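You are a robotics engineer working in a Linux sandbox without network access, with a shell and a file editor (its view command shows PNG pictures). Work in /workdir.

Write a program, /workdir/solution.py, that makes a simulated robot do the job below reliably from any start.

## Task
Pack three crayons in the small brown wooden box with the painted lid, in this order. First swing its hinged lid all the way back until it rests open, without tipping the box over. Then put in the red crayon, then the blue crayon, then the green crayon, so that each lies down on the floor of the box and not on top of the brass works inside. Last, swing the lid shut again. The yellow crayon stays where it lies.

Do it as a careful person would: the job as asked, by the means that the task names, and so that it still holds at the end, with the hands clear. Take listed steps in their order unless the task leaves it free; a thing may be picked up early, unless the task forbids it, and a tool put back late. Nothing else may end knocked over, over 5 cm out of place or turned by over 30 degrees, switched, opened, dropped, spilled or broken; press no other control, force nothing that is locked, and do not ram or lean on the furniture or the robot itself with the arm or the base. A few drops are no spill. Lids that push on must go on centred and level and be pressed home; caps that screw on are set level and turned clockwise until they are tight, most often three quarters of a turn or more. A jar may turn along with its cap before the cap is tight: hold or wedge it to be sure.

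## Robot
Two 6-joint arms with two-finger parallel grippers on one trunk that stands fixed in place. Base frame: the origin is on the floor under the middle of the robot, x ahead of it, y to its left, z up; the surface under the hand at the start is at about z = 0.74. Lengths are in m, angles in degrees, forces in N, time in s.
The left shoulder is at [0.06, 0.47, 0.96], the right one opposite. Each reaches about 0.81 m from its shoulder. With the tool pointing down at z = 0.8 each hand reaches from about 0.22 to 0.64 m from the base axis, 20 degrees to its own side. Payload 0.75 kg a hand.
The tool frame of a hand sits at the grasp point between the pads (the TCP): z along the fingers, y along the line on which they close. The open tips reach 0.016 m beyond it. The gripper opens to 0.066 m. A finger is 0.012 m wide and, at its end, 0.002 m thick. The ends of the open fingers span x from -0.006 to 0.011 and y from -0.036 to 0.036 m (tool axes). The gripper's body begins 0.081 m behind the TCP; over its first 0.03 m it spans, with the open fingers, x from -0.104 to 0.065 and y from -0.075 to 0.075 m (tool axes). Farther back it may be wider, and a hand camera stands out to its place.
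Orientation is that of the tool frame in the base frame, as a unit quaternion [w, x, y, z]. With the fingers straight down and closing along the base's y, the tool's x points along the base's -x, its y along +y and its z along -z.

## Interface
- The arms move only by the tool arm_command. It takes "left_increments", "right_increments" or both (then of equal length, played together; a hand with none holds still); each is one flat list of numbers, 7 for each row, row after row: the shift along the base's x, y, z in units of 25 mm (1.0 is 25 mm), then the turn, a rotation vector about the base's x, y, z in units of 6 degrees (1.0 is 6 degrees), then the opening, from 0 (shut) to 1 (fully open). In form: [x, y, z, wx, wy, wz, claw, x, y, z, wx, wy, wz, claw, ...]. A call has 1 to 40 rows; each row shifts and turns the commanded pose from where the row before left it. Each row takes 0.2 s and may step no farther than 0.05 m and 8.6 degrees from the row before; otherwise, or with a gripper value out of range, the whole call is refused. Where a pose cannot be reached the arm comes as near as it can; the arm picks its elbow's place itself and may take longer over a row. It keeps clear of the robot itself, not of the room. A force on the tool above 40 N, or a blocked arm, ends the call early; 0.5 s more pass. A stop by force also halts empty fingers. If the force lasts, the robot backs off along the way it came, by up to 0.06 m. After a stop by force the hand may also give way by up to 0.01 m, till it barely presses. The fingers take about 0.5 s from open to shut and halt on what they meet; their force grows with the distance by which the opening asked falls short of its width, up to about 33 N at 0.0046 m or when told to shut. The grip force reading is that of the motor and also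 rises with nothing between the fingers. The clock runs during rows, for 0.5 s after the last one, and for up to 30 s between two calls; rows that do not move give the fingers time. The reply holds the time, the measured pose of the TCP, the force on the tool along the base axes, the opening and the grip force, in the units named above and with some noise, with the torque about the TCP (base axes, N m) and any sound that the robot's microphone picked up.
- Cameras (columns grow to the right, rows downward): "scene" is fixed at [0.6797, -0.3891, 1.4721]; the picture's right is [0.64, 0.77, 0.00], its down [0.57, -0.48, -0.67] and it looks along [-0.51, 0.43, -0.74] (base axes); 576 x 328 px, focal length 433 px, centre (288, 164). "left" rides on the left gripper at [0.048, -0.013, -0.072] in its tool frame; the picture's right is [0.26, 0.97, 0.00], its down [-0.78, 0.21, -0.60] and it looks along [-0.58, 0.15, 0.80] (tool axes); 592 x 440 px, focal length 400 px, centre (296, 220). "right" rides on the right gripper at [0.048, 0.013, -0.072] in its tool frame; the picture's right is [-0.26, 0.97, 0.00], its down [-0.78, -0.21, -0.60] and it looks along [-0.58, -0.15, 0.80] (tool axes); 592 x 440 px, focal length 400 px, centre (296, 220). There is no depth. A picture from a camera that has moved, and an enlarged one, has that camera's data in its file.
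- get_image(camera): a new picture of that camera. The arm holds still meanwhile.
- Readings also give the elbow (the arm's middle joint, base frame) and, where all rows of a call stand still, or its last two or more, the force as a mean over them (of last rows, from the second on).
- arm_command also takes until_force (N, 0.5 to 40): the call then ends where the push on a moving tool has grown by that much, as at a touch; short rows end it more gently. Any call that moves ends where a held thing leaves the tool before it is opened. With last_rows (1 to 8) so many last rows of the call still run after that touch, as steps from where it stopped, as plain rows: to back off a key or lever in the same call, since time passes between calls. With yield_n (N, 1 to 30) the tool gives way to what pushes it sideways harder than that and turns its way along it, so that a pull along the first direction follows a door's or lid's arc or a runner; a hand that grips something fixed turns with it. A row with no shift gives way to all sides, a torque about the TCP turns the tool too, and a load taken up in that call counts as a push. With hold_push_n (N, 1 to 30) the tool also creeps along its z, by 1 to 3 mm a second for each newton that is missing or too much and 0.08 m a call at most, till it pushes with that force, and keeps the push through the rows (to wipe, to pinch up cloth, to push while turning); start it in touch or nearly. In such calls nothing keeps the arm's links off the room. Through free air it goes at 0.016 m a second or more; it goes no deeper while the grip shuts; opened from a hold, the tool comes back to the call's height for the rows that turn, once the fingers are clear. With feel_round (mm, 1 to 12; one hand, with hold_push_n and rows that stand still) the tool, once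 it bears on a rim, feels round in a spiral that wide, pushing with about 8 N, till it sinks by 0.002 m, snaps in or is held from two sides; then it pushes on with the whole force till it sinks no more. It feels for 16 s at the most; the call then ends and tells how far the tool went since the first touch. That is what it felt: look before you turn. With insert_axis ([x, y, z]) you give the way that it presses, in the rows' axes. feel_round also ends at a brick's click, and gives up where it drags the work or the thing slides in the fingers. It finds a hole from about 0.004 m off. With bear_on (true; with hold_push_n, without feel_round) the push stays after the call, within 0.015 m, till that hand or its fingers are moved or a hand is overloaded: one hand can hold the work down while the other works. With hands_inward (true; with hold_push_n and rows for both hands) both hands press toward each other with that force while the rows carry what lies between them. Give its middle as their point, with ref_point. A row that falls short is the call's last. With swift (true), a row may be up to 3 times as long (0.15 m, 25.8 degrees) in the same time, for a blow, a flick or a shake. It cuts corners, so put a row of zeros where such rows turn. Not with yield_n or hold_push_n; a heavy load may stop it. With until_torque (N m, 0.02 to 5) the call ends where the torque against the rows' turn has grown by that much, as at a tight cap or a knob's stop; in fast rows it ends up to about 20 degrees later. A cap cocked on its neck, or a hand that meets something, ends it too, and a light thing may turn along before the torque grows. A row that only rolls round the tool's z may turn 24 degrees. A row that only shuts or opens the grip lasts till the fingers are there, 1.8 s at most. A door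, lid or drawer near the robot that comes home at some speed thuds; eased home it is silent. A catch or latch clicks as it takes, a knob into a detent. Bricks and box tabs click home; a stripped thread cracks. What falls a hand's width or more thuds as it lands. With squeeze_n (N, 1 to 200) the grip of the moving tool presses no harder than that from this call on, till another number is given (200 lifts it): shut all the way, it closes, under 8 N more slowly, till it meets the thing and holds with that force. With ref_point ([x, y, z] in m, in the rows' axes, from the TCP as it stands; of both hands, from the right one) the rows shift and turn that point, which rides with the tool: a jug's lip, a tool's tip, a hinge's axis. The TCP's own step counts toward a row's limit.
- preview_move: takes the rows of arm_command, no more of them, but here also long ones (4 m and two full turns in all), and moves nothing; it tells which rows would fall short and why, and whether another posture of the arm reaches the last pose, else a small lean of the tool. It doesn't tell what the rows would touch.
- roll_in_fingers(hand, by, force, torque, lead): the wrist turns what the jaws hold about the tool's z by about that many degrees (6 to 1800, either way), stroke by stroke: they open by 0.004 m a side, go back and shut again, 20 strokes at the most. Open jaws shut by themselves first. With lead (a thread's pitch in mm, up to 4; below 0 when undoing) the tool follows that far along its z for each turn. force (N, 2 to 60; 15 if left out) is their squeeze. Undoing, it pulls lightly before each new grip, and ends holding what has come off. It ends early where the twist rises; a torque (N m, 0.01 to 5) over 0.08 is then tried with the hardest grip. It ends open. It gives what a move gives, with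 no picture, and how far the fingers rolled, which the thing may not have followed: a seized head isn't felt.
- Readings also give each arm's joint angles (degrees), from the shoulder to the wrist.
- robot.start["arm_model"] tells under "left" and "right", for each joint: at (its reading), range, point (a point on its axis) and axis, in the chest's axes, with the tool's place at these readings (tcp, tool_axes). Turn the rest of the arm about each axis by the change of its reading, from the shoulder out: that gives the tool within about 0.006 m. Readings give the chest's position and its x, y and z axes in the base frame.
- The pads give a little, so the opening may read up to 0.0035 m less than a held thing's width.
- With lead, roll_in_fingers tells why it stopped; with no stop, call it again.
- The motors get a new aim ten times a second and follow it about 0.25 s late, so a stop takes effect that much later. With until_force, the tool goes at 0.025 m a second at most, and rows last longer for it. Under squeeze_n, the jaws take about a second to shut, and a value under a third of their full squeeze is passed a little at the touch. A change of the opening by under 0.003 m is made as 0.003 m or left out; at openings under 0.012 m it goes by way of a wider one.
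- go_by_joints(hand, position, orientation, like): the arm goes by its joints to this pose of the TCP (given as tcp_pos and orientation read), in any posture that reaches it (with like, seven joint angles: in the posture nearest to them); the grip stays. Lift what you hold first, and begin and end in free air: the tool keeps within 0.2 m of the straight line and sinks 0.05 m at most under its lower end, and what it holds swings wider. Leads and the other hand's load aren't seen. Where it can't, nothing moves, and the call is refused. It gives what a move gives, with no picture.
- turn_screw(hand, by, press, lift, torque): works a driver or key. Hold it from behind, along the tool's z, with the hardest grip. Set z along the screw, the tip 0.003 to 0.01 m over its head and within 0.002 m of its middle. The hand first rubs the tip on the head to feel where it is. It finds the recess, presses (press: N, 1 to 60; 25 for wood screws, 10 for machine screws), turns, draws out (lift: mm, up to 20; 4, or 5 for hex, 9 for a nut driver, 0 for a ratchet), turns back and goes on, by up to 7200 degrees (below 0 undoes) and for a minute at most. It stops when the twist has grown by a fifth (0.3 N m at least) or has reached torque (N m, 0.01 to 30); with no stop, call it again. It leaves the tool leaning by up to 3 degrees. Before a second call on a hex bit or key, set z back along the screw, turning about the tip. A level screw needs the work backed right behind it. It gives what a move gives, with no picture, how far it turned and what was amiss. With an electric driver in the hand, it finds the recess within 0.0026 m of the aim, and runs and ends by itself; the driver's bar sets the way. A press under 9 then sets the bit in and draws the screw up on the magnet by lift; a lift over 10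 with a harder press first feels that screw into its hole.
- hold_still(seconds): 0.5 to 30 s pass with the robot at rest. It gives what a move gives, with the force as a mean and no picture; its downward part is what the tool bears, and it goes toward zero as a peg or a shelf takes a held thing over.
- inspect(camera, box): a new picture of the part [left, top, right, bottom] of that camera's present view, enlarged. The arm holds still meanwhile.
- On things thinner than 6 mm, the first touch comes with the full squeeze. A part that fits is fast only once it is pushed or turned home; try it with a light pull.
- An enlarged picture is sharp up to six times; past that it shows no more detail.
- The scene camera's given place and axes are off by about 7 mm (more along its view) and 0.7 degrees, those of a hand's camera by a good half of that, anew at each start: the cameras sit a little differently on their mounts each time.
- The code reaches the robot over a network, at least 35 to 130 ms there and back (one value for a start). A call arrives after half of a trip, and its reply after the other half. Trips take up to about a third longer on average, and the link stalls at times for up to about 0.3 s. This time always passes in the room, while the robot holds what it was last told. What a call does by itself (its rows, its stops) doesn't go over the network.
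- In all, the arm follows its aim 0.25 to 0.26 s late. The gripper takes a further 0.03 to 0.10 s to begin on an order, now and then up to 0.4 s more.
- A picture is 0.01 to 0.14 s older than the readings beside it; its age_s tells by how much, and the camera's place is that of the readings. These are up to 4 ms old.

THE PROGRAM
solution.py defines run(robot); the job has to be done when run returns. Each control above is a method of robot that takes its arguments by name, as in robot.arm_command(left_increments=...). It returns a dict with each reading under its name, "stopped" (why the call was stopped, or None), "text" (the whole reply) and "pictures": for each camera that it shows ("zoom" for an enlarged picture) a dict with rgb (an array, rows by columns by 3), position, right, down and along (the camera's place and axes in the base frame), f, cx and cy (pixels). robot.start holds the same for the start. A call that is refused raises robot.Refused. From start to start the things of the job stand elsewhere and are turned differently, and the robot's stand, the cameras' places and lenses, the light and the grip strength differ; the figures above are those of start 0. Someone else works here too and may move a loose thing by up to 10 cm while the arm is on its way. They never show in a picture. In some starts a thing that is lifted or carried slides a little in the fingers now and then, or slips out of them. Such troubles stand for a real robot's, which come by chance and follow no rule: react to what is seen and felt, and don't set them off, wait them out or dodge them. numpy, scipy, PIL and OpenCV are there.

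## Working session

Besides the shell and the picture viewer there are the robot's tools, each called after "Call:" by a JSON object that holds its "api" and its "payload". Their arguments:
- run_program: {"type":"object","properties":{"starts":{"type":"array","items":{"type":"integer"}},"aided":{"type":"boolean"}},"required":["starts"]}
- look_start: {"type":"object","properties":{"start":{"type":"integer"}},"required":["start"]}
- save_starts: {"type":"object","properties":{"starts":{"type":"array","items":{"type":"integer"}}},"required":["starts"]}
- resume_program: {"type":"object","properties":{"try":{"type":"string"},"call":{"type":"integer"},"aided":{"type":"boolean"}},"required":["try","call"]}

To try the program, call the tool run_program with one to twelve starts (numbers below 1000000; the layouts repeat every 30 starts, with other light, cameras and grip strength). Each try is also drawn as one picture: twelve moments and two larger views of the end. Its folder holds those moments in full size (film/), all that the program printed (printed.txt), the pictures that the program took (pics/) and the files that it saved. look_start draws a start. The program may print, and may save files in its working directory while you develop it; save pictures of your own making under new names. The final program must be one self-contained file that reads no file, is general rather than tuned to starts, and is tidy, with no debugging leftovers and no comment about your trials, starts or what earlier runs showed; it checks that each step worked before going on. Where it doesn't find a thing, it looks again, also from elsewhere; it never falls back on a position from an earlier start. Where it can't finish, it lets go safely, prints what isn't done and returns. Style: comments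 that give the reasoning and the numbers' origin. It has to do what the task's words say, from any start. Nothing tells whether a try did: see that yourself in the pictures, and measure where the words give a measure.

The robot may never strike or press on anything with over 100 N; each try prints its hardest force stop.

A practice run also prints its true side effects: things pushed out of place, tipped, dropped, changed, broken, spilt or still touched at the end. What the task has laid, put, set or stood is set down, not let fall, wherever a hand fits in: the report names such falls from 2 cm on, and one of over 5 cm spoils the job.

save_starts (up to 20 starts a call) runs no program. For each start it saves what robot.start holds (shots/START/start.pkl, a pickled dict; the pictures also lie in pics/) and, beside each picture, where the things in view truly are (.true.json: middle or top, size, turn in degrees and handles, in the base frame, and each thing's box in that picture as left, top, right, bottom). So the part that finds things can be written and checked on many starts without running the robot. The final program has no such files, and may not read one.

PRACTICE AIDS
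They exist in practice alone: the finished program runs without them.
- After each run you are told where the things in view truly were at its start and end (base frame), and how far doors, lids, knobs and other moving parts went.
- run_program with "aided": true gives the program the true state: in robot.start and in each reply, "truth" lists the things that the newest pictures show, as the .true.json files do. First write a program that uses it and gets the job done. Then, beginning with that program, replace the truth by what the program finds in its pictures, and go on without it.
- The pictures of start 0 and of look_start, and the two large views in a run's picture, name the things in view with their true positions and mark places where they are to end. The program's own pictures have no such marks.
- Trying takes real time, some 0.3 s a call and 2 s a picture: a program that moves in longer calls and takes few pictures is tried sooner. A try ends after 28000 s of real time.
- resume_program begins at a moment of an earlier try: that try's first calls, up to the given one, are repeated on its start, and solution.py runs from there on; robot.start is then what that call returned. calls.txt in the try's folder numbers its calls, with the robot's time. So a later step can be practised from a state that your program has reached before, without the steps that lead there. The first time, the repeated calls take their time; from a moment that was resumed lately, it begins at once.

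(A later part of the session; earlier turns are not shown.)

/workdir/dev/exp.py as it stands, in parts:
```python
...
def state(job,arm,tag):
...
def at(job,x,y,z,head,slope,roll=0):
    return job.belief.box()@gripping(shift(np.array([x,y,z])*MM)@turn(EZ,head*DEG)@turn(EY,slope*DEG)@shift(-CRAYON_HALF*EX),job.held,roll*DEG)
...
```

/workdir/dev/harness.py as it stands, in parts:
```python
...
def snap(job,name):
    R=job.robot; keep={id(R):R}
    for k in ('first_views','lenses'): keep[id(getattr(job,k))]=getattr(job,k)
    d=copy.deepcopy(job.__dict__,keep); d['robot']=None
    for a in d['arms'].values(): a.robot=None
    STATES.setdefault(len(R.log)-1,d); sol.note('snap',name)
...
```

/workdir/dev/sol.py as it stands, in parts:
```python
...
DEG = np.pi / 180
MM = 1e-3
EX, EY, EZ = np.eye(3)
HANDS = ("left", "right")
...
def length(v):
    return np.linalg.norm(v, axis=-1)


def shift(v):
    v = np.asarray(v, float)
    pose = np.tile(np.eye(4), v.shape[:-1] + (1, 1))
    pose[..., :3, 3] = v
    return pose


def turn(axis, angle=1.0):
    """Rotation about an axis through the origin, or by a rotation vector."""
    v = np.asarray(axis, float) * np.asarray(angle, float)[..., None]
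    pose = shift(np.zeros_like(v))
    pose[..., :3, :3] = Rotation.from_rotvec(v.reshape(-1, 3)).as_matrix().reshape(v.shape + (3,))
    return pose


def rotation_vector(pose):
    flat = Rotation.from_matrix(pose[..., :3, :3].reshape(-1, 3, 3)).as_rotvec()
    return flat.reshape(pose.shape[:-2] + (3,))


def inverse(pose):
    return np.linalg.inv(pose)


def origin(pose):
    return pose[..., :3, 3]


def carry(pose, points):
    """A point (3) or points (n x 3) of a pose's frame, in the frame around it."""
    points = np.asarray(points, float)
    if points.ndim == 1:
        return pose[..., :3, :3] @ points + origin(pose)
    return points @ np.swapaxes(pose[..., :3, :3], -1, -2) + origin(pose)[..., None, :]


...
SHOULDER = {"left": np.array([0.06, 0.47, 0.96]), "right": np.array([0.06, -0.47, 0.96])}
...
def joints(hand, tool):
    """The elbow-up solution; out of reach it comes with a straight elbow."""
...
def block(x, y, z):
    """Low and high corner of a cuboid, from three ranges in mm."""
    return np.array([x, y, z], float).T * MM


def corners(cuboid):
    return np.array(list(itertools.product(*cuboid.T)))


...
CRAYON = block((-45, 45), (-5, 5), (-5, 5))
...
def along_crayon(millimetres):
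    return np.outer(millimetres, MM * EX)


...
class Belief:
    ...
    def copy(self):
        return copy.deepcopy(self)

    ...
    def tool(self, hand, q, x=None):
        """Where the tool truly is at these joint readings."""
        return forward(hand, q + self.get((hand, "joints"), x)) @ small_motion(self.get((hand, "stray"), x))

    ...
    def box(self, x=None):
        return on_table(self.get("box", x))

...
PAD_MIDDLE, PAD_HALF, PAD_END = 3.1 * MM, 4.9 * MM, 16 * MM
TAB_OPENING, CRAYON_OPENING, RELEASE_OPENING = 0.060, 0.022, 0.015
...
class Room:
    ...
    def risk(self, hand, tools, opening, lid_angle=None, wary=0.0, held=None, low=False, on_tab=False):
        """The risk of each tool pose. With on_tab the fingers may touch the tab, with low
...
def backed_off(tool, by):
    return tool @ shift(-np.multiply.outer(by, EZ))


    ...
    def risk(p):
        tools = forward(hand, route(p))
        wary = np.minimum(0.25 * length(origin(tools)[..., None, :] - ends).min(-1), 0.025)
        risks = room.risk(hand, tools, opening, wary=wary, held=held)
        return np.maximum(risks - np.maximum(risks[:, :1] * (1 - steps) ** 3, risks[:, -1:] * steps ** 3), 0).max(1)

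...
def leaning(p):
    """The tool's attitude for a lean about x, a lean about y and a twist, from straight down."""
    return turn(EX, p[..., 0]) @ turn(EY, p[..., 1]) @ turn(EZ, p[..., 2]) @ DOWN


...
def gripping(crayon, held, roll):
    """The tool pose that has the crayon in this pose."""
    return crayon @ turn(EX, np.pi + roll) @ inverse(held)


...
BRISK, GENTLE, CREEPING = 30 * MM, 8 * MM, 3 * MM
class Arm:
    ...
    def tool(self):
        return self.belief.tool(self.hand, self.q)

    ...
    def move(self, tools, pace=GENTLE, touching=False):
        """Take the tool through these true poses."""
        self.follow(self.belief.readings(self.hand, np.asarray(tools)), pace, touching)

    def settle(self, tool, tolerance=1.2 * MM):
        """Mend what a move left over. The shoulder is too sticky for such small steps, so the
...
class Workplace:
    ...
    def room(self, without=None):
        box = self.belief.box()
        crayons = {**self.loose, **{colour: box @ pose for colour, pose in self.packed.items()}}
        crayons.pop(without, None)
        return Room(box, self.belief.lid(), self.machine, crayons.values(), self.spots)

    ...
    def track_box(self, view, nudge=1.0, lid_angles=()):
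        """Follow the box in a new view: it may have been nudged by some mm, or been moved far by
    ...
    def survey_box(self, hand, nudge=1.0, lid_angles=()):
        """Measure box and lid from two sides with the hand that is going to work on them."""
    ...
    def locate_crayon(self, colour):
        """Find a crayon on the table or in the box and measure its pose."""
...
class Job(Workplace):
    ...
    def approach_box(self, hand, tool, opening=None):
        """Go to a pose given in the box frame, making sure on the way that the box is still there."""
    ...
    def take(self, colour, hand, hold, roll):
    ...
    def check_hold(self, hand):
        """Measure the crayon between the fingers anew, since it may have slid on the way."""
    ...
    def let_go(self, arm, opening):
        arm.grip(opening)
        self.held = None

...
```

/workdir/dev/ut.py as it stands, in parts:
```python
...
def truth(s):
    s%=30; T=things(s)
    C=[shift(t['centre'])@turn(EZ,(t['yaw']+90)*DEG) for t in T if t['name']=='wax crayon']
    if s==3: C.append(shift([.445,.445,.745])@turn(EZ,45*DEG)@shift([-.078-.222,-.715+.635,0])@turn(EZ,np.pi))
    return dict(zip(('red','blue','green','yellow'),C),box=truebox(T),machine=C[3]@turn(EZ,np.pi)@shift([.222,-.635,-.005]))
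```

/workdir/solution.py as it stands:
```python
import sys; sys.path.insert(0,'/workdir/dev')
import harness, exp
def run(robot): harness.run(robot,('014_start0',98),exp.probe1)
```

Call:
{"api": "resume_program", "payload": {"try": "014_start0", "call": 98, "aided": true}}

```text
start 0: the program ran to its end; ended at 316 s after 25 calls; force stops 0; side effects: none; picture: runs/015_start0/film.png
truly, at the start (base frame, m): music box lid middle [0.454, 0.03, 0.816], turned to -0.0 degrees (shut 0.0, open 100.0); wax crayon middle [0.328, -0.197, 0.745], turned 22.0 degrees; music box middle [0.455, 0.031, 0.775], turned -37.0 degrees; wax crayon middle [0.321, 0.222, 0.745], turned 128.0 degrees; wax crayon middle [0.278, 0.091, 0.745], turned -180.0 degrees; sewing run button middle [0.505, -0.21, 0.93], slid to -0.0 (shut 0.0, open 0.003); presser foot middle [0.571, -0.164, 0.858], slid to 0.0003 (shut 0.0, open 0.016); music box crank middle [0.542, -0.013, 0.769], turned to -0.0 degrees (shut 0.0, open 360.0); wax crayon middle [0.33, 0.32, 0.745], turned 90.0 degrees; wool ball middle [0.483, 0.324, 0.764], turned 91.0 degrees; sewing machine middle [0.552, -0.315, 0.876], turned -90.0 degrees; wool ball middle [0.482, 0.418, 0.767], turned 90.0 degrees
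truly, at the end (base frame, m): music box lid middle [0.504, 0.092, 0.866], turned to 100.0 degrees (shut 0.0, open 100.0); wax crayon middle [0.482, 0.073, 0.765], turned -131.0 degrees; music box middle [0.458, 0.039, 0.775], turned -41.0 degrees; wax crayon middle [0.446, -0.006, 0.765], turned 49.0 degrees; wax crayon middle [0.278, 0.091, 0.745], turned -180.0 degrees; music box barrel middle [0.469, 0.052, 0.778], turned to 0.0 degrees (shut 0.0, open 360.0); music box crank middle [0.542, -0.01, 0.769], turned to 0.0 degrees (shut 0.0, open 360.0); stitch dial middle [0.485, -0.465, 0.9], turned to 0.0 degrees (shut 0.0, open 180.0); bobbin winder middle [0.56, -0.44, 1.014], slid to 0.0 (shut 0.0, open 0.02); sewing hand wheel middle [0.56, -0.534, 0.945], turned to 0.0 degrees (shut 0.0, open 360.0); wool ball middle [0.483, 0.324, 0.764], turned 91.0 degrees; wax crayon middle [0.33, 0.32, 0.745], turned 90.0 degrees; sewing machine middle [0.552, -0.315, 0.876], turned -90.0 degrees; sewing machine switch middle [0.456, -0.465, 0.77], turned to -10.0 degrees (shut -10.0, open 10.0); cotton reel middle [0.39, -0.6, 0.762], turned 90.0 degrees; cotton reel middle [0.44, -0.6, 0.762], turned 90.0 degrees
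truly, parts that move: music box lid turns from 0 (shut) to 100 (open) degrees: -0 at the start, -0 to 100 on the way, 100 at the end; sewing run button slides from 0 (shut) to 3 (open) mm: -0 at the start, -0 to -0 on the way, -0 at the end; presser foot slides from 0 (shut) to 16 (open) mm: 0.3 at the start, 0.3 to 0.3 on the way, 0.3 at the end; music box crank turns from 0 (shut) to 360 (open) degrees: -0 at the start, -0 to -0 on the way, 0 at the end; wool winder crank turns from 0 (shut) to 360 (open) degrees: 0 at the start, 0 to 0 on the way, 0 at the end; winder cone turns from 0 (shut) to 360 (open) degrees: 0 at the start, 0 to 0 on the way, 0 at the end; sewing machine switch turns from -10 (shut) to 10 (open) degrees: -10 at the start, -10 to -10 on the way, -10 at the end; music box barrel turns from 0 (shut) to 360 (open) degrees: 0 at the start, 0 to 0 on the way, 0 at the end
hover box [0.458, 0.036, 0.775] -40.0 0   [-3.5 41.5 25] yaw 0 tilt 0 z [20 31]   [18.8 -3.8 71] yaw -179 tilt 42 z [37 105]   believed tip [-20.5 -4.8 48.6]
teeth box [0.459, 0.037, 0.775] -41.0 0   [-4.8 42.2 25] yaw 0 tilt 0 z [20 31]   [21.6 -5.1 63] yaw -180 tilt 35 z [33 94]   believed tip [-14.8 -3.7 37.2]
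hover front box [0.458, 0.039, 0.775] -41.0 0   [-4.2 41.4 25] yaw 0 tilt 0 z [20 31]   [7.7 -42.4 75] yaw -180 tilt 42 z [41 109]   believed tip [-28.7 -39.7 43.7]
front box [0.458, 0.039, 0.775] -41.0 0   [-4.2 41.4 25] yaw 0 tilt 0 z [20 31]   [10.5 -42.6 56] yaw -179 tilt 40 z [23 90]   believed tip [-26.4 -39.7 26.1]
dropped box [0.458, 0.039, 0.775] -41.0 0   [-4.2 41.4 25] yaw 0 tilt 0 z [20 31]   [20.5 -41.8 25] yaw -180 tilt 0 z [20 31]  
calls 124 cpu 4
```

```bash
cd /workdir/dev
cat > mj.py <<'E'
"""My own little physics model of box and crayons, from the measurements."""
import mujoco
from ut import *
def model(mu=.8,sol_t=.005,dt=.002,by=16.5,condim=4,extra='',n=2,comb=-34):
    def b(x,y,z): c=block(x,y,z); return '<geom type="box" pos="%g %g %g" size="%g %g %g"/>'%(*c.mean(0),*(c[1]-c[0])/2)
    g=b((-80,80),(-55,55),(0,20))+b((-80,80),(47,55),(0,70))+b((-80,80),(-55,-47),(0,70))+b((72,80),(-55,55),(0,70))+b((-80,-72),(-55,55),(0,70))+b((-50,50),(comb,4),(28,34))
    g+=f'<geom type="capsule" fromto="-.0512 {by/1e3} .038 .0512 {by/1e3} .038" size=".012"/>'
    cr=''.join(f'<body pos="0 {.2+.05*i} .01"><freejoint/><geom type="box" size=".045 .005 .00525" mass=".007"/></body>' for i in range(n))
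    return mujoco.MjModel.from_xml_string(f'<mujoco><option timestep="{dt}" cone="elliptic" impratio="10" integrator="implicitfast"/><default><geom friction="{mu} .003 .0001" condim="{condim}" solref="{sol_t} 1" solimp=".95 .99 .001"/></default><worldbody><geom type="plane" size="1 1 1"/>{g}{cr}{extra}</worldbody></mujoco>')
def put(d,i,T):
    x,y,z,w=Rotation.from_matrix(T[:3,:3]).as_quat(); d.qpos[7*i:7*i+7]=[*origin(T),w,x,y,z]; d.qvel[6*i:6*i+6]=0
def get(d,i):
    w,x,y,z=d.qpos[7*i+3:7*i+7]; return shift(d.qpos[7*i:7*i+3])@turn(Rotation.from_quat([x,y,z,w]).as_rotvec())
BAR=corners(block((-45,45),(-5,5),(-5.25,5.25)))
def pose(x,y,slope,roll,yaw=0,lift=0):
    T=shift([x*MM,y*MM,0])@turn(EZ,yaw*DEG)@turn(EY,slope*DEG)@turn(EX,roll*DEG)@shift(-.045*EX)
    return shift(EZ*(.02+lift*MM-carry(T,BAR)[:,2].min()))@T
def desc(T):
    e=carry(T,along_crayon([45,-45]))/MM
    return np.array([e[0,0],e[0,1],e[1,1],e[0,2],e[1,2],np.arctan2(T[2,1],T[2,2])/DEG])
def free(m,d): mujoco.mj_forward(m,d); return d.ncon==0 or d.contact.dist.min()>-1.5e-4
E
cat > t_m1.py <<'E'
from mj import *
rng=np.random.default_rng(0)
for slope,roll,yaw in [(26,36,0),(42,15,0),(42,15,-5),(42,0,0),(28,50,0),(28,55,0),(28,60,0),(28,55,-3),(22,55,0),(40,55,0),(28,70,0)]:
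  for off in (0.3,2):
    o=f'{slope} {roll} {yaw} off {off}:'
    for mu,st in ((.4,.005),(.7,.005),(1,.005),(.7,.015)):
        m=model(mu,st); R=[]
        for k in range(12):
            d=mujoco.MjData(m); a=(slope+rng.normal()*2,roll+rng.normal()*1.5,yaw+rng.normal()*.7,rng.uniform(0,2))
            for y in np.arange(26,45,.25):
                put(d,0,pose(45,y,*a))
                if free(m,d): break
            put(d,0,pose(45,y+off,*a)); mujoco.mj_step(m,d,400); R.append(desc(get(d,0)))
        R=np.array(R); o+=f' | tip {R[:,1].mean():.1f}±{R[:,1].std():.1f} end {R[:,2].mean():.1f}±{R[:,2].std():.1f} up {(R[:,4]>27).sum()}'
    print(o)
E
OMP_NUM_THREADS=1 python t_m1.py
```

```text
26 36 0 off 0.3: | tip 39.1±1.8 end 39.3±1.8 up 0 | tip 39.5±0.9 end 39.3±1.6 up 0 | tip 39.9±0.3 end 40.6±0.6 up 0 | tip 39.9±0.3 end 39.1±1.0 up 0
26 36 0 off 2: | tip 41.4±0.7 end 41.8±0.3 up 0 | tip 41.4±0.8 end 41.3±0.6 up 0 | tip 41.6±0.2 end 41.3±0.5 up 0 | tip 41.6±0.3 end 40.7±1.1 up 0
42 15 0 off 0.3: | tip 36.7±0.2 end 36.7±1.0 up 0 | tip 37.0±0.4 end 39.5±1.0 up 0 | tip 36.9±0.6 end 39.4±2.6 up 0 | tip 37.4±0.2 end 38.9±1.0 up 0
42 15 0 off 2: | tip 38.1±0.2 end 38.1±0.8 up 0 | tip 38.7±0.4 end 40.1±2.3 up 0 | tip 38.8±0.5 end 39.0±3.1 up 0 | tip 39.2±0.4 end 40.7±0.9 up 0
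42 15 -5 off 0.3: | tip 37.2±0.7 end 36.7±2.5 up 0 | tip 36.0±1.1 end 39.1±2.7 up 0 | tip 37.0±1.0 end 36.7±2.9 up 0 | tip 36.5±0.9 end 35.5±2.1 up 0
42 15 -5 off 2: | tip 37.8±0.7 end 37.7±1.8 up 0 | tip 38.1±1.0 end 38.8±2.0 up 0 | tip 37.6±1.2 end 37.3±3.3 up 0 | tip 38.4±0.4 end 37.6±1.8 up 0
42 0 0 off 0.3: | tip 34.4±0.7 end 36.3±2.8 up 0 | tip 35.0±1.7 end 36.8±2.4 up 0 | tip 34.9±1.9 end 36.6±1.8 up 0 | tip 34.1±0.4 end 35.2±1.2 up 0
42 0 0 off 2: | tip 35.8±0.4 end 35.5±1.1 up 0 | tip 36.3±1.7 end 37.7±2.4 up 0 | tip 35.9±0.8 end 37.4±2.2 up 0 | tip 35.6±0.2 end 35.6±1.4 up 0
28 50 0 off 0.3: | tip 35.6±4.7 end 36.0±4.6 up 1 | tip 34.0±4.1 end 34.1±2.9 up 0 | tip 37.2±4.9 end 35.6±3.2 up 0 | tip 36.3±5.3 end 36.2±3.3 up 0
28 50 0 off 2: | tip 32.9±1.1 end 32.9±0.8 up 0 | tip 33.3±0.4 end 33.7±0.8 up 0 | tip 33.4±0.1 end 32.7±0.6 up 0 | tip 33.2±0.4 end 33.9±0.9 up 0
28 55 0 off 0.3: | tip 33.3±1.5 end 34.9±1.4 up 0 | tip 39.6±3.6 end 39.4±3.5 up 0 | tip 39.4±3.4 end 37.1±3.1 up 0 | tip 37.4±4.7 end 37.4±3.3 up 0
28 55 0 off 2: | tip 34.8±0.7 end 35.8±2.2 up 0 | tip 33.9±0.4 end 34.0±1.2 up 0 | tip 33.8±0.4 end 33.5±0.9 up 0 | tip 33.6±0.2 end 35.2±1.0 up 0
28 60 0 off 0.3: | tip 33.7±0.4 end 36.0±0.5 up 0 | tip 36.1±3.8 end 36.9±3.0 up 0 | tip 38.4±3.6 end 36.8±2.5 up 0 | tip 34.0±3.4 end 36.2±2.3 up 0
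28 60 0 off 2: | tip 35.1±0.3 end 38.8±0.8 up 0 | tip 34.8±0.4 end 37.1±1.7 up 0 | tip 34.8±1.4 end 34.7±2.0 up 0 | tip 33.8±0.4 end 36.7±1.2 up 0
28 55 -3 off 0.3: | tip 32.2±0.7 end 38.2±2.2 up 0 | tip 31.3±0.3 end 36.0±0.5 up 0 | tip 31.4±0.3 end 35.0±0.6 up 0 | tip 31.0±0.3 end 37.7±0.8 up 0
28 55 -3 off 2: | tip 34.6±0.5 end 36.9±1.8 up 0 | tip 34.4±1.9 end 37.5±2.7 up 0 | tip 34.9±3.2 end 35.9±3.4 up 1 | tip 33.0±0.4 end 35.7±1.6 up 0
22 55 0 off 0.3: | tip 33.2±0.5 end 33.9±1.7 up 0 | tip 33.5±3.5 end 35.2±2.9 up 0 | tip 37.2±4.5 end 35.9±3.0 up 1 | tip 32.6±2.8 end 35.2±1.9 up 0
22 55 0 off 2: | tip 35.1±0.9 end 34.8±1.4 up 0 | tip 34.0±0.6 end 35.1±0.7 up 0 | tip 33.9±0.4 end 33.5±0.6 up 0 | tip 33.5±0.4 end 35.9±0.8 up 0
40 55 0 off 0.3: | tip 35.1±2.5 end 36.4±2.8 up 0 | tip 40.1±2.6 end 36.8±2.1 up 0 | tip 39.5±2.7 end 36.5±1.9 up 0 | tip 41.1±0.5 end 37.5±1.5 up 0
40 55 0 off 2: | tip 34.9±0.3 end 37.7±0.7 up 0 | tip 34.4±1.9 end 33.8±1.2 up 0 | tip 36.7±3.5 end 36.4±4.4 up 0 | tip 34.8±2.6 end 35.7±2.4 up 0
28 70 0 off 0.3: | tip 33.7±0.5 end 35.9±1.2 up 0 | tip 34.5±1.2 end 35.1±2.0 up 0 | tip 36.4±4.0 end 37.6±3.2 up 0 | tip 33.0±0.5 end 35.2±0.7 up 0
28 70 0 off 2: | tip 35.0±0.4 end 37.9±0.6 up 0 | tip 34.8±0.5 end 36.7±0.7 up 0 | tip 35.0±0.2 end 35.4±0.6 up 0 | tip 34.8±0.4 end 36.0±1.1 up 0
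```

```bash
cd /workdir/dev; cat > t_m2.py <<'E'
from mj import *
rng=np.random.default_rng(0)
Ms=[model(mu,st) for mu,st in ((.4,.005),(.7,.005),(1,.005),(.7,.015))]
for tipx,ax in ((66,-24),(25,24)):
 for slope,roll,yaw in [(26,36,0),(26,36,-2),(26,25,0),(26,25,-1.5),(20,25,0),(20,25,-1.5),(40,15,0),(40,15,-1.5),(40,30,0)]:
  o=f'{tipx} {slope} {roll} {yaw}:'
  for off in (0.2,1,2,3):
    o+=f' | off {off}'
    for m in Ms:
        R=[]
        for k in range(10):
            d=mujoco.MjData(m); a=(slope+rng.normal()*2,roll+rng.normal()*1.5,yaw+rng.normal()*.7,rng.uniform(0,2))
            put(d,1,shift(np.array([ax,31,25.25])*MM))
            for y in np.arange(45,26,-.25):
                put(d,0,pose(tipx,y,*a[:3],12))
                if carry(get(d,0),BAR)[:,1].max()<.047: break
            for lift in np.arange(a[3],15,.5):
                put(d,0,pose(tipx,y-off,*a[:3],lift))
                if free(m,d): break
            mujoco.mj_step(m,d,500); R.append(desc(get(d,0)))
        R=np.array(R); o+=f' {(R[:,3:5].max(1)<27).sum():2d}'
  print(o)
E
OMP_NUM_THREADS=1 python t_m2.py
```

```text
66 26 36 0: | off 0.2 10 10  9 10 | off 1  5  9 10 10 | off 2  1  0  7  8 | off 3  0  2  5  3
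66 26 36 -2: | off 0.2  4  7  4  9 | off 1  0  2  5  2 | off 2  0  2  1  3 | off 3  0  1  1  0
66 26 25 0: | off 0.2  3 10  7 10 | off 1  0 10 10 10 | off 2  0  1  5  6 | off 3  0  0  1  0
66 26 25 -1.5: | off 0.2  0 10  3 10 | off 1  0  2  6  6 | off 2  0  0  1  3 | off 3  0  0  0  0
66 20 25 0: | off 0.2  9 10 10 10 | off 1  2  9 10 10 | off 2  0  0  3  4 | off 3  0  0  0  0
66 20 25 -1.5: | off 0.2  5  7  8  9 | off 1  0  2  6  6 | off 2  0  0  1  0 | off 3  0  0  0  0
66 40 15 0: | off 0.2 10  3  0  9 | off 1  5  1  0 10 | off 2  0  6  4 10 | off 3  0  0  0  7
66 40 15 -1.5: | off 0.2  6  0  0  4 | off 1  2  0  0  4 | off 2  0  0  0  4 | off 3  0  1  0  6
66 40 30 0: | off 0.2  7  0  1 10 | off 1  0  3  4 10 | off 2  0 10  8 10 | off 3  0  3  5  6
25 26 36 0: | off 0.2 10 10  9 10 | off 1 10 10 10 10 | off 2  2  9  9 10 | off 3  1  7  8 10
25 26 36 -2: | off 0.2  6  5 10 10 | off 1  3  7  7 10 | off 2  2  1  4  9 | off 3  3  1  2  9
25 26 25 0: | off 0.2 10  9  8 10 | off 1 10 10  9 10 | off 2  0  0  5 10 | off 3  0  0  2  4
25 26 25 -1.5: | off 0.2  3  3  7 10 | off 1  1  3  7  9 | off 2  0  0  3 10 | off 3  0  0  2  8
25 20 25 0: | off 0.2 10  8 10 10 | off 1  9 10  9  9 | off 2  0  0  0  9 | off 3  0  0  0  4
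25 20 25 -1.5: | off 0.2  5  4  5 10 | off 1  3  0  3  8 | off 2  0  1  1  5 | off 3  2  1  0  3
25 40 15 0: | off 0.2  8  9  9  9 | off 1  7  7  6 10 | off 2  0  2  2  8 | off 3  0  0  0  8
25 40 15 -1.5: | off 0.2  1  1  3  7 | off 1  1  3  0  4 | off 2  1  4  1  8 | off 3  5  1  0  6
25 40 30 0: | off 0.2 10 10 10 10 | off 1  9 10 10 10 | off 2  7  8  6 10 | off 3  0  7  8  7
```

```bash
cd /workdir/dev; cat >> exp.py <<'E'
def go_in(job,h,x,y,H,slope,roll):
    arm=job.arms[h]; r=roll*np.sign(np.cos(H*DEG))
    job.approach_box(h,inverse(job.belief.box())@at(job,x,y-8,95,H,slope,r))
    job.track_box(job.check_hold(h),.3)
    arm.move(at(job,x,y-3,58,H,slope,r)); arm.settle(at(job,x,y-1,55,H,slope,r)); job.track_box(job.check_hold(h),.3)
    arm.move(at(job,x,y,38,H,slope,r),CREEPING); return arm,r
def probe2(job):
    arm,r=go_in(job,'right',22,36,-3,26,56)
    state(job,arm,'low')
    arm.move(at(job,22,36,25,-3,26,r),2*MM,True); state(job,arm,'in')
    job.let_go(arm,RELEASE_OPENING); arm.move(backed_off(arm.tool(),.05)); state(job,arm,'dropped')
    job.locate_crayon('blue'); job.survey_box('left',2); job.take('blue','left',np.array([1,3*DEG,-.031]),0); harness.snap(job,'blue')
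    probe3(job)
def probe3(job):
    arm,r=go_in(job,'left',-21,40,180,26,50)
    state(job,arm,'low')
    arm.move(at(job,-21,41,30,179,26,r),2*MM,True); state(job,arm,'on A')
    arm.move(at(job,-21,34.5,29,179,26,r),2*MM,True); state(job,arm,'wedged')
    arm.move(at(job,-21,41,27,180,26,-35),2*MM,True); state(job,arm,'at wall')
    job.let_go(arm,RELEASE_OPENING); arm.move(backed_off(arm.tool(),.05)); state(job,arm,'dropped')
E
sed -i "s/98),exp.probe1/59),exp.probe2/" ../solution.py
cat > t_x.py <<'E'
from ut import *
import exp
S=pickle.load(open('/workdir/runs/014_start0/states.pkl','rb'))
for c,h,A in ((59,'right',[(22,36,25,-3,26,56),(22,28,95,-3,26,56)]),(98,'left',[(-21,40,30,180,26,-50),(-21,32,95,180,26,-50),(-21,40,27,180,26,-35)])):
  job=Job.__new__(Job); job.__dict__.update(S[c])
  for a in A:
    T=exp.at(job,*a); print(a,job.room().risk(h,T,.01),joints(h,T)/DEG)
E
OMP_NUM_THREADS=1 python t_x.py
```

```text
(22, 36, 25, -3, 26, 56) 251.2537949500127 [ 55.1063  50.7172  78.3693 161.7458   5.9819 133.7556]
(22, 28, 95, -3, 26, 56) 14.866804963705423 [  55.1761   41.1587   81.5186   68.1984    1.952  -132.5542]
(-21, 40, 30, 180, 26, -50) 226.59713533351254 [-59.3052  81.6821  11.226   53.0438  90.4951 145.3781]
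(-21, 32, 95, 180, 26, -50) 18.517405902651905 [-60.0039  75.6408  11.226   53.2449  94.68   149.7963]
(-21, 40, 27, 180, 26, -35) 1.6288930330958111 [-56.1002  64.3362  40.5214  42.4077  71.0654 141.2923]
```

```bash
cd /workdir/dev; OMP_NUM_THREADS=1 python replay.py 014_start0 1 1 121; grep snap ../tmp/notes.txt | tail -2; cp ../tmp/states.pkl ../runs/014_start0/
cat >> exp.py <<'E'
def tip(job,x,y,z,lx,ly,tw):
    return job.belief.box()@shift(np.array([x,y,z])*MM)@leaning(np.array([lx,ly,tw])*DEG)@shift(-PAD_MIDDLE*EX-PAD_END*EZ)
def probe4(job):
    h='left'; arm=job.arms[h]; L=(0,-27,TW)
    job.approach_box(h,inverse(job.belief.box())@tip(job,55,-8,90,*L),0)
    arm.move(tip(job,64,-8,55,*L)); arm.settle(tip(job,66,-8,52,*L)); state(job,arm,'hover')
    for z in (42,38,35,32,29,26):
        arm.move(tip(job,66,-8,z,*L),2*MM,True); F=job.robot.log[-1][2]['left_contact_force']
        state(job,arm,f'z {z} F {F} tip {(carry(inverse(job.belief.box())@arm.tool(),PAD_MIDDLE*EX+PAD_END*EZ)/MM).round()}')
    arm.move(tip(job,55,-8,90,*L)); state(job,arm,'after')
TW=90
E
sed -i "s/59),exp.probe2/119),exp.probe4/" ../solution.py
cat > t_x.py <<'E'
from ut import *
import exp
S=pickle.load(open('/workdir/runs/014_start0/states.pkl','rb'))
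job=Job.__new__(Job); job.__dict__.update(S[119]); h='left'
for tw in (90,-90):
  for a in ((55,-8,90),(66,-8,33)):
    T=exp.tip(job,*a,0,-27,tw); print(a,job.room().risk(h,T,0),joints(h,T)/DEG)
E
OMP_NUM_THREADS=1 python t_x.py
```

```text
calls 124 cpu 72
 98 snap put_in
119 snap pack
(55, -8, 90) 24.285328095253103 [ -49.0274   48.2749   59.7891    5.9705   45.4032 -102.5811]
(66, -8, 33) 57.95309738523886 [ -48.8436   55.9428   56.2818    6.3244   41.2481 -102.9804]
(55, -8, 90) 0.035383724821471896 [-49.6648  48.5243  59.309    6.3413  45.6975  76.6089]
(66, -8, 33) 0.46096622354471556 [-49.4691  56.1953  55.7729   6.7091  41.5685  76.1931]
```

```bash
cd /workdir/dev; sed -i 's/^TW=90/TW=-90/' exp.py
```

```text
(no output)
```

Call:
{"api": "resume_program", "payload": {"try": "014_start0", "call": 119, "aided": true}}

```text
start 0: the program ran to its end; ended at 348 s after 24 calls; force stops 0; side effects: none; picture: runs/016_start0/film.png
truly, at the start (base frame, m): music box lid middle [0.454, 0.03, 0.816], turned to -0.0 degrees (shut 0.0, open 100.0); wax crayon middle [0.328, -0.197, 0.745], turned 22.0 degrees; music box middle [0.455, 0.031, 0.775], turned -37.0 degrees; wax crayon middle [0.321, 0.222, 0.745], turned 128.0 degrees; wax crayon middle [0.278, 0.091, 0.745], turned -180.0 degrees; sewing run button middle [0.505, -0.21, 0.93], slid to -0.0 (shut 0.0, open 0.003); presser foot middle [0.571, -0.164, 0.858], slid to 0.0003 (shut 0.0, open 0.016); music box crank middle [0.542, -0.013, 0.769], turned to -0.0 degrees (shut 0.0, open 360.0); wax crayon middle [0.33, 0.32, 0.745], turned 90.0 degrees; wool ball middle [0.483, 0.324, 0.764], turned 91.0 degrees; sewing machine middle [0.552, -0.315, 0.876], turned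 -90.0 degrees; wool ball middle [0.482, 0.418, 0.767], turned 90.0 degrees
truly, at the end (base frame, m): music box lid middle [0.504, 0.09, 0.866], turned to 100.0 degrees (shut 0.0, open 100.0); wax crayon middle [0.482, 0.07, 0.765], turned -130.0 degrees; music box middle [0.459, 0.035, 0.775], turned -40.0 degrees; wax crayon middle [0.511, -0.007, 0.782], turned 140.0 degrees; wax crayon middle [0.278, 0.091, 0.745], turned -180.0 degrees; music box barrel middle [0.47, 0.049, 0.778], turned to -0.0 degrees (shut 0.0, open 360.0); music box crank middle [0.544, -0.012, 0.769], turned to -0.0 degrees (shut 0.0, open 360.0); presser foot middle [0.571, -0.164, 0.858], slid to 0.0003 (shut 0.0, open 0.016); stitch dial middle [0.485, -0.465, 0.9], turned to 0.0 degrees (shut 0.0, open 180.0); bobbin winder middle [0.56, -0.44, 1.014], slid to 0.0 (shut 0.0, open 0.02); sewing hand wheel middle [0.56, -0.534, 0.945], turned to 0.0 degrees (shut 0.0, open 360.0); wool ball middle [0.483, 0.324, 0.764], turned 91.0 degrees; sewing machine middle [0.552, -0.315, 0.876], turned -90.0 degrees; sewing machine switch middle [0.456, -0.465, 0.77], turned to -10.0 degrees (shut -10.0, open 10.0); wax crayon middle [0.33, 0.32, 0.745], turned 90.0 degrees; wool winder middle [0.63, 0.345, 0.765], turned -90.0 degrees
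truly, parts that move: music box lid turns from 0 (shut) to 100 (open) degrees: -0 at the start, -0 to 100 on the way, 100 at the end; sewing run button slides from 0 (shut) to 3 (open) mm: -0 at the start, -0 to -0 on the way, -0 at the end; presser foot slides from 0 (shut) to 16 (open) mm: 0.3 at the start, 0.3 to 0.3 on the way, 0.3 at the end; music box crank turns from 0 (shut) to 360 (open) degrees: -0 at the start, -0 to -0 on the way, -0 at the end; music box barrel turns from 0 (shut) to 360 (open) degrees: 0 at the start, 0 to 0 on the way, -0 at the end; stitch dial turns from 0 (shut) to 180 (open) degrees: 0 at the start, 0 to 0 on the way, 0 at the end; bobbin winder slides from 0 (shut) to 20 (open) mm: 0 at the start, 0 to 0 on the way, 0 at the end; wool winder crank turns from 0 (shut) to 360 (open) degrees: 0 at the start, 0 to 0 on the way, 0 at the end
hover box [0.458, 0.036, 0.775] -40.0 0   [-3.5 41.5 25] yaw 0 tilt 0 z [20 31]   [66.8 1.3 43] yaw -90 tilt 23 z [20 66]  
z 42 F [-14.6, 19.2, 6.0] tip [ 67. -10.  46.] box [0.458, 0.036, 0.775] -40.0 0   [-3.5 41.5 25] yaw 0 tilt 0 z [20 31]   [66.8 1.3 43] yaw -90 tilt 23 z [20 66]  
z 38 F [2.9, -2.4, 8.8] tip [ 68. -10.  46.] box [0.458, 0.036, 0.775] -40.0 0   [-3.5 41.5 25] yaw 0 tilt 0 z [20 31]   [66.8 1.3 43] yaw -90 tilt 23 z [20 65]  
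z 35 F [-11.1, 11.0, 8.5] tip [ 69. -11.  45.] box [0.458, 0.035, 0.775] -40.0 0   [-4.1 42.2 25] yaw 0 tilt 0 z [20 31]   [66.2 2 43] yaw -90 tilt 23 z [20 65]  
z 32 F [-5.3, 4.8, 11.6] tip [ 70. -11.  45.] box [0.458, 0.035, 0.775] -40.0 0   [-4.1 42.2 25] yaw 0 tilt 0 z [20 31]   [66.8 1.3 42] yaw -90 tilt 22 z [20 64]  
z 29 F [-6.3, 6.3, 11.8] tip [ 70. -11.  45.] box [0.458, 0.035, 0.775] -40.0 0   [-4.1 42.2 25] yaw 0 tilt 0 z [20 31]   [66.8 1.3 42] yaw -90 tilt 22 z [20 65]  
z 26 F [2.0, -5.1, 15.2] tip [ 71. -11.  44.] box [0.459, 0.035, 0.775] -40.0 0   [-4.2 40.8 25] yaw 0 tilt 0 z [20 31]   [66.8 1.3 42] yaw -90 tilt 22 z [20 64]  
after box [0.459, 0.035, 0.775] -40.0 0   [-4.9 41.6 25] yaw 0 tilt 0 z [20 31]   [66.8 1.3 42] yaw -90 tilt 22 z [20 64]  
calls 144 cpu 1
```

```bash
cd /workdir/dev; cat > t_x.py <<'E'
from ut import *
for s in range(30):
    tr=truth(s); B=tr['box']; o=f'{s:2d} {origin(B)[:2]} yaw {rotation_vector(B)[2]/DEG:5.0f}'
    for h in HANDS:
        v=carry(inverse(B),SHOULDER[h])-[0,.04,0]; o+=f' | {h[0]} d {length(v[:2]):.2f} az {np.arctan2(v[0],-v[1])/DEG:5.0f}'
    print(o)
E
OMP_NUM_THREADS=1 python t_x.py
```

```text
 0 [0.455 0.031] yaw   -37 | l d 0.58 az   -97 | r d 0.68 az    -1
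 1 [ 0.522 -0.012] yaw   171 | l d 0.69 az    50 | r d 0.62 az   142
 2 [ 0.426 -0.006] yaw   -77 | l d 0.62 az   -62 | r d 0.62 az    36
 3 [0.644 0.168] yaw    -5 | l d 0.64 az  -109 | r d 0.90 az   -36
 4 [0.447 0.083] yaw     3 | l d 0.52 az  -135 | r d 0.71 az   -36
 5 [0.486 0.068] yaw  -157 | l d 0.62 az    22 | r d 0.67 az   116
 6 [ 0.505 -0.004] yaw     5 | l d 0.62 az  -140 | r d 0.67 az   -46
 7 [0.53  0.018] yaw   177 | l d 0.68 az    47 | r d 0.65 az   137
 8 [0.456 0.064] yaw   -30 | l d 0.56 az  -102 | r d 0.70 az    -6
 9 [ 0.587 -0.018] yaw  -122 | l d 0.76 az   -10 | r d 0.71 az    70
10 [ 0.527 -0.073] yaw    -7 | l d 0.69 az  -130 | r d 0.64 az   -40
11 [0.494 0.112] yaw   -25 | l d 0.55 az  -101 | r d 0.77 az   -11
12 [0.546 0.027] yaw   116 | l d 0.64 az   108 | r d 0.66 az  -159
13 [ 0.568 -0.116] yaw    13 | l d 0.74 az  -151 | r d 0.64 az   -65
14 [ 0.572 -0.066] yaw    27 | l d 0.70 az  -162 | r d 0.66 az   -75
15 [ 0.584 -0.002] yaw  -173 | l d 0.74 az    39 | r d 0.68 az   122
16 [ 0.572 -0.005] yaw    -7 | l d 0.68 az  -123 | r d 0.72 az   -39
17 [ 0.584 -0.049] yaw    38 | l d 0.70 az  -172 | r d 0.67 az   -86
18 [ 0.429 -0.064] yaw  -116 | l d 0.68 az   -28 | r d 0.56 az    70
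19 [ 0.5   -0.004] yaw  -147 | l d 0.69 az     9 | r d 0.63 az   100
20 [0.448 0.001] yaw    52 | l d 0.57 az   167 | r d 0.61 az   -88
21 [ 0.531 -0.003] yaw   146 | l d 0.68 az    76 | r d 0.62 az   168
22 [0.429 0.103] yaw  -102 | l d 0.55 az   -31 | r d 0.70 az    66
23 [0.551 0.009] yaw    38 | l d 0.63 az  -171 | r d 0.69 az   -80
24 [0.497 0.047] yaw  -139 | l d 0.65 az     5 | r d 0.67 az    95
25 [0.568 0.062] yaw   143 | l d 0.65 az    85 | r d 0.70 az   173
26 [0.483 0.106] yaw    42 | l d 0.52 az  -172 | r d 0.72 az   -75
27 [ 0.489 -0.061] yaw    13 | l d 0.65 az  -153 | r d 0.61 az   -56
28 [0.437 0.035] yaw   133 | l d 0.58 az    84 | r d 0.59 az  -169
29 [ 0.369 -0.058] yaw   -76 | l d 0.62 az   -70 | r d 0.55 az    36
```

```bash
cd /workdir/dev; cat >> mj.py <<'E'
class Rake:
    """Box and crayon A free, crayon B on a soft xyz carriage; the carriage's point is B's lowest vertex."""
    def __init__(s,mu,mut,st,slope,roll,yaw,A,k=(1500,1500,600)):
        def b(x,y,z): c=block(x,y,z); return '<geom type="box" friction="%g .003 .0001" density="500" pos="%g %g %g" size="%g %g %g"/>'%(min(mu,mut),*c.mean(0),*(c[1]-c[0])/2)
        g=b((-80,80),(-55,55),(0,20))+b((-80,80),(47,55),(20,70))+b((-80,80),(-55,-47),(20,70))+b((72,80),(-47,47),(20,70))+b((-80,-72),(-47,47),(20,70))+b((-50,50),(-34,4),(28,34))
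        g+=f'<geom type="capsule" fromto="-.0512 .0165 .038 .0512 .0165 .038" size=".012"/>'
        T=turn(EZ,yaw*DEG)@turn(EY,slope*DEG)@turn(EX,roll*DEG); P=carry(T,BAR); T=shift(-P[P[:,2].argmin()])@T; s.T=T
        x,y,z,w=Rotation.from_matrix(T[:3,:3]).as_quat()
        J=''.join(f'<joint name="j{i}" type="slide" axis="{a}" damping="{2*np.sqrt(k[i])}"/>' for i,a in enumerate(('1 0 0','0 1 0','0 0 1')))
        act=''.join(f'<position joint="j{i}" kp="{k[i]}"/>' for i in range(3))
        s.m=mujoco.MjModel.from_xml_string(f'''<mujoco><option timestep=".002" cone="elliptic" impratio="10" integrator="implicitfast"/><default><geom friction="{mu} .003 .0001" condim="4" solref="{st} 1" solimp=".95 .99 .001"/></default><worldbody><geom type="plane" size="1 1 1" friction="{mut} .003 .0001"/>
        <body><freejoint/><geom type="box" size=".045 .005 .00525" mass=".007"/></body><body pos="0 .3 .01"><freejoint/><geom type="box" size=".045 .005 .00525" mass=".007"/></body><body><freejoint/>{g}</body>
        <body gravcomp="1">{J}<geom type="box" size=".045 .005 .00525" mass="1" pos="%g %g %g" quat="{w} {x} {y} {z}"/></body></worldbody><actuator>{act}</actuator></mujoco>'''%tuple(origin(T)))
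        s.d=mujoco.MjData(s.m); put(s.d,0,A); s.d.qpos[21:]=s.d.ctrl[:]=[.05,.036,.06]
    def go(s,p,v=15):
        a=s.d.ctrl.copy(); p=np.array(p)*MM; n=int(length(p-a)/MM/v/.02)+1
        for c in np.linspace(a,p,n): s.d.ctrl[:]=c; mujoco.mj_step(s.m,s.d,10)
        mujoco.mj_step(s.m,s.d,100)
    def A(s,i=0): return desc(inverse(get(s.d,2))@get(s.d,i))
    def box(s): B=get(s.d,2); return np.array([*origin(B)[:2]/MM,rotation_vector(B)[2]/DEG])
    def release(s):
        put(s.d,1,shift(s.d.qpos[21:])@s.T); s.d.qpos[23]=s.d.ctrl[2]=.3; mujoco.mj_step(s.m,s.d,500)
E
cat > t_m3.py <<'E'
from mj import *
np.set_printoptions(precision=1)
for slope,roll in ((28,35),(35,22),(30,45),(40,35)):
  for mu,mut,st in ((.4,.4,.005),(.7,.7,.005),(1,1,.005),(1,.6,.005)):
    S=Rake(mu,mut,st,slope,roll,1,shift(np.array([13,41.8,25.25])*MM)); wall=47-10*np.cos(roll*DEG); bar=28.5+10.5*np.sin(roll*DEG)
    o=f'{slope} {roll} {mu} {mut}:'; x=66
    for ax in (14,10,8):
        S.go([x,wall+2,36],40); S.go([x,wall+2,24]); x-=ax; S.go([x,bar-2,24]); S.go([x,bar,36],40); o+=f' {S.A()[[0,1,2,5]]}'
    for dx in (18,):
        x-=dx; S.go([x,wall+2,36],40); S.go([x,wall+2,25]); S.go([x,bar-2,25]); S.go([x,bar,36],40); o+=f' w{S.A()[[0,1,2,5]]}'
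    print(o,S.box())
E
time OMP_NUM_THREADS=1 python t_m3.py
```

```text
28 35 0.4 0.4: [44.9 37.6 38.1 -0. ] [35.5 33.5 34.1 -0. ] [33.8 30.9 30.9 -0. ] w[33.8 30.9 30.9 -0. ] [-5.6 -3.8 -0.3]
28 35 0.7 0.7: [46.6 40.6 41.5 -0. ] [38.6 38.  40.8 -0. ] [32.1 34.4 37.7 -0. ] w[32.1 33.2 37.4 -0. ] [-2.4 -0.1  0.9]
28 35 1 1: [48.8 41.4 41.9 -0. ] [42.1 41.3 41.6 -0. ] [36.9 41.6 41.8 -0. ] w[36.8 41.3 41.9 -0. ] [-2.3  0.   0.8]
28 35 1 0.6: [48.7 41.7 42.  -0. ] [42.6 41.5 41.8 -0. ] [37.8 41.5 41.7 -0. ] w[37.8 41.6 41.9 -0. ] [-7.2 -0.5  1. ]
35 22 0.4 0.4: [44.4 40.1 41.7 -0. ] [34.6 35.3 39.1 -0. ] [26.4 31.3 37.7 -0. ] w[26.2 30.9 30.9 -0. ] [-1.  -4.9 -0.6]
35 22 0.7 0.7: [47.4 41.4 41.2 -0. ] [39.  41.1 41.8 -0. ] [32.6 40.7 41.2 -0. ] w[32.4 40.8 41.3 -0. ] [-1.5 -0.2  0.8]
35 22 1 1: [49.1 41.3 41.4 -0. ] [42.  40.9 41.4 -0. ] [36.5 40.8 41.5 -0. ] w[36.4 40.5 41.4 -0. ] [-1.5  0.3  0.7]
35 22 1 0.6: [49.  41.4 41.4 -0. ] [42.4 41.2 41.4 -0. ] [37.2 41.  42.  -0. ] w[37.2 40.7 41.9 -0. ] [-5.7 -0.5  1.1]
30 45 0.4 0.4: [44.9 38.  38.2 -0. ] [35.4 34.2 34.3 -0. ] [32.7 30.9 30.9 -0. ] w[32.7 30.9 30.9 -0. ] [-4.3 -3.1 -0.1]
30 45 0.7 0.7: [46.6 38.4 39.1 -0. ] [38.3 35.  35.8 -0. ] [31.7 31.5 32.8 -0. ] w[31.7 30.5 30.9 -0.2] [-2.1 -1.6  0.7]
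30 45 1 1: [48.8 40.1 41.1 -0. ] [41.6 37.6 38.9 -0. ] [35.8 34.8 36.1 -0. ] w[35.8 33.6 35.7 -0. ] [-1.4  0.3  0.8]
30 45 1 0.6: [48.7 40.6 41.8 -0. ] [42.2 38.5 40.2 -0. ] [36.6 35.7 37.4 -0. ] w[36.6 34.6 37.  -0. ] [-5.7 -0.4  1.2]
40 35 0.4 0.4: [43.8 37.9 39.5 -0. ] [33.9 35.1 38.5 -0. ] [26.2 32.4 37.6 -0. ] w[26.  30.9 30.9 -0. ] [ 0.3 -3.5 -0.4]
40 35 0.7 0.7: [47.3 40.  41.5 -0. ] [38.5 36.5 39.  -0. ] [31.6 33.  35.6 -0. ] w[31.5 30.4 30.9 -0.2] [-0.9 -0.5  0.5]
40 35 1 1: [49.8 40.9 41.6 -0. ] [42.3 39.8 41.8 -0. ] [36.3 38.6 41.  -0. ] w[36.2 38.5 40.9 -0. ] [-1.7  0.2  0.8]
40 35 1 0.6: [49.5 41.1 41.4 -0. ] [42.7 40.7 41.8 -0. ] [37.4 40.  41.8 -0. ] w[37.3 40.2 41.9 -0. ] [-5.8 -0.6  1.2]
real	0m4.056s
user	0m3.867s
sys	0m0.084s
```

```bash
cd /workdir/dev; cat > t_m4.py <<'E'
from mj import *
np.set_printoptions(precision=1)
for slope,roll in ((58,35),(58,20),(70,15)):
 for z in (22,16):
  for mu,mut,st in ((.4,.4,.005),(1,1,.005),(1,.6,.005)):
    S=Rake(mu,mut,st,slope,roll,1,shift(np.array([14,41.8,25.25])*MM)); wall=47-10*np.cos(roll*DEG); bar=28.5+10.5*np.sin(roll*DEG)
    o=f'{slope} {roll} z{z} {mu} {mut}:'; x=-31-10.5*np.cos(roll*DEG)*np.sin(slope*DEG)
    for ax in (5,4,4):
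        S.go([x-3,wall+2,z+10],40); S.go([x-3,wall+2,z]); S.go([x,wall,z]); x+=ax; S.go([x,bar-2,z]); o+=f' {S.A()[[0,1,2,5]]}'
    S.go([x-2,bar,36],40)
    for dx in (20,):
        x+=dx; S.go([x,wall+2,36],40); S.go([x,wall+2,25]); S.go([x,bar-2,25]); S.go([x,bar,36],40); o+=f' w{S.A()[[0,1,2,5]]}'
    print(o,S.box())
E
time OMP_NUM_THREADS=1 python t_m4.py
cat >> exp.py <<'E'
def vx(job,x,y,z,head,slope,roll):
    T=turn(EZ,head*DEG)@turn(EY,slope*DEG); P=carry(T@turn(EX,roll*DEG),corners(CRAYON))
    return job.belief.box()@gripping(shift(np.array([x,y,z])*MM-P[P[:,2].argmin()])@T,job.held,roll*DEG)
def probe5(job):
    h='left'; arm=job.arms[h]; O=(179,30,-35); wall,bar=38.8,34.5
    job.approach_box(h,inverse(job.belief.box())@vx(job,-40,28,92,*O))
    job.track_box(job.check_hold(h),.3)
    arm.move(vx(job,-52,35,55,*O)); arm.settle(vx(job,-54,36,50,*O)); job.track_box(job.check_hold(h),.3); state(job,arm,'hover')
    x=-56
    for ax in (14,10,10):
        arm.move([vx(job,x,wall+2,36,*O),vx(job,x,wall+2,25,*O)],CREEPING,True); state(job,arm,'on'); x+=ax
        arm.move([vx(job,x,bar-2,25,*O)],2*MM,True); state(job,arm,'raked'); arm.move(vx(job,x,bar,38,*O),CREEPING,True)
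    x+=16
    arm.move([vx(job,x,wall+2,36,*O),vx(job,x,wall+2,25,*O),vx(job,x,bar-2,25,*O)],2*MM,True); state(job,arm,'wedged'); arm.move(vx(job,x,bar,40,*O),CREEPING,True); state(job,arm,'up'); harness.snap(job,'up')
E
sed -i "s/119),exp.probe4/98),exp.probe5/" ../solution.py
```

```text
58 35 z22 0.4 0.4: [66.7 39.1 38.1  0.2] [71.9 39.1 36.7  0. ] [71.8 39.  34.4  0. ] w[71.7 38.9 34.2 -0. ] [ 4.7 -0.5 -1.6]
58 35 z22 1 1: [64.1 39.6 38.8  4.5] [69.4 37.1 35.8  2. ] [71.9 36.  32.2 -0.1] w[71.8 34.1 31.   0. ] [ 2.   0.6 -0.3]
58 35 z22 1 0.6: [64.4 39.3 38.7  2.3] [69.3 36.9 35.8  0. ] [71.9 35.2 32.2 -0. ] w[71.8 34.5 30.6  0.3] [ 3.9 -1.1 -0.9]
58 35 z16 0.4 0.4: [66.5 39.1 38.3  0.9] [70.5 39.3 37.3 -0. ] [71.9 39.2 35.7  0. ] w[71.6 38.9 35.4 -0. ] [ 4.2 -0.5 -1.4]
58 35 z16 1 1: [63.2 40.2 39.6  6.8] [68.  39.  38.7  6.4] [72.1 37.7 37.3  7.1] w[71.9 38.1 37.3 -0. ] [ 1.2  0.8 -0.3]
58 35 z16 1 0.6: [63.9 33.6 39.4  6.9] [68.3 32.3 37.6  6.3] [72.  32.  34.8 -0. ] w[71.  32.  33.9 -0. ] [ 4.3  0.1 -1.4]
58 20 z22 0.4 0.4: [67.  39.9 38.5  0. ] [70.7 39.8 37.3 -0. ] [71.8 39.7 35.   0. ] w[71.6 39.4 34.3 -0. ] [ 2.9 -0.4 -1.1]
58 20 z22 1 1: [64.2 39.  38.   8.5] [69.8 38.5 35.9  0. ] [71.8 38.3 32.   0.2] w[71.2 40.6 33.5 -0. ] [ 1.9  0.7 -0.4]
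58 20 z22 1 0.6: [64.5 38.8 37.9  6.7] [70.  38.1 35.9  0. ] [71.8 38.  32.4  0.1] w[71.4 38.8 31.8 -0. ] [ 3.1  0.2 -0.8]
58 20 z16 0.4 0.4: [65.9 42.  39.8  0. ] [69.2 42.  38.5  0. ] [71.8 42.  37.3  0. ] w[71.6 41.8 37.  -0. ] [ 2.6 -0.4 -1. ]
58 20 z16 1 1: [63.1 39.7 38.9 10.3] [69.7 39.3 36.7  0. ] [71.9 39.1 32.4  0.1] w[71.2 41.2 34.1 -0. ] [ 1.6  0.6 -0.5]
58 20 z16 1 0.6: [63.2 39.8 39.1  9. ] [68.7 39.9 36.4  0. ] [71.7 39.6 32.8 -0.1] w[71.2 40.3 31.9 -0. ] [ 3.   0.2 -0.9]
70 15 z22 0.4 0.4: [66.5 42.  39.7  0. ] [70.2 42.  38.5  0. ] [71.8 41.8 36.2  0. ] w[71.6 41.6 35.8 -0. ] [ 2.4 -0.4 -1.2]
70 15 z22 1 1: [63.  39.2 38.3 11.6] [68.4 36.3 34.7  2.8] [71.9 35.8 30.6 -0.1] w[71.8 33.5 30.3  0.1] [ 1.4 -2.3 -0. ]
70 15 z22 1 0.6: [63.  39.2 38.5 10.4] [67.5 37.1 35.5  4.6] [71.8 36.5 31.5 -0.1] w[71.6 37.6 31.2 -0. ] [ 2.4  0.2 -0.8]
70 15 z16 0.4 0.4: [65.4 41.9 39.6 -0. ] [68.8 42.  38.3 -0. ] [71.8 41.9 36.7  0. ] w[71.7 41.6 36.2 -0. ] [ 2.1 -0.4 -1.3]
70 15 z16 1 1: [65.1 41.3 38.6  0. ] [69.4 40.9 36.6  0. ] [71.8 40.8 32.2  0. ] w[71.4 40.1 31.3 10.2] [ 1.2  0.7 -0.4]
70 15 z16 1 0.6: [62.5 39.7 38.8  9.6] [66.3 38.2 36.8  4.9] [71.8 37.7 32.4  0. ] w[71.4 38.5 31.7 -0. ] [ 2.4  0.2 -0.9]
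real	0m4.241s
user	0m4.180s
sys	0m0.052s
```

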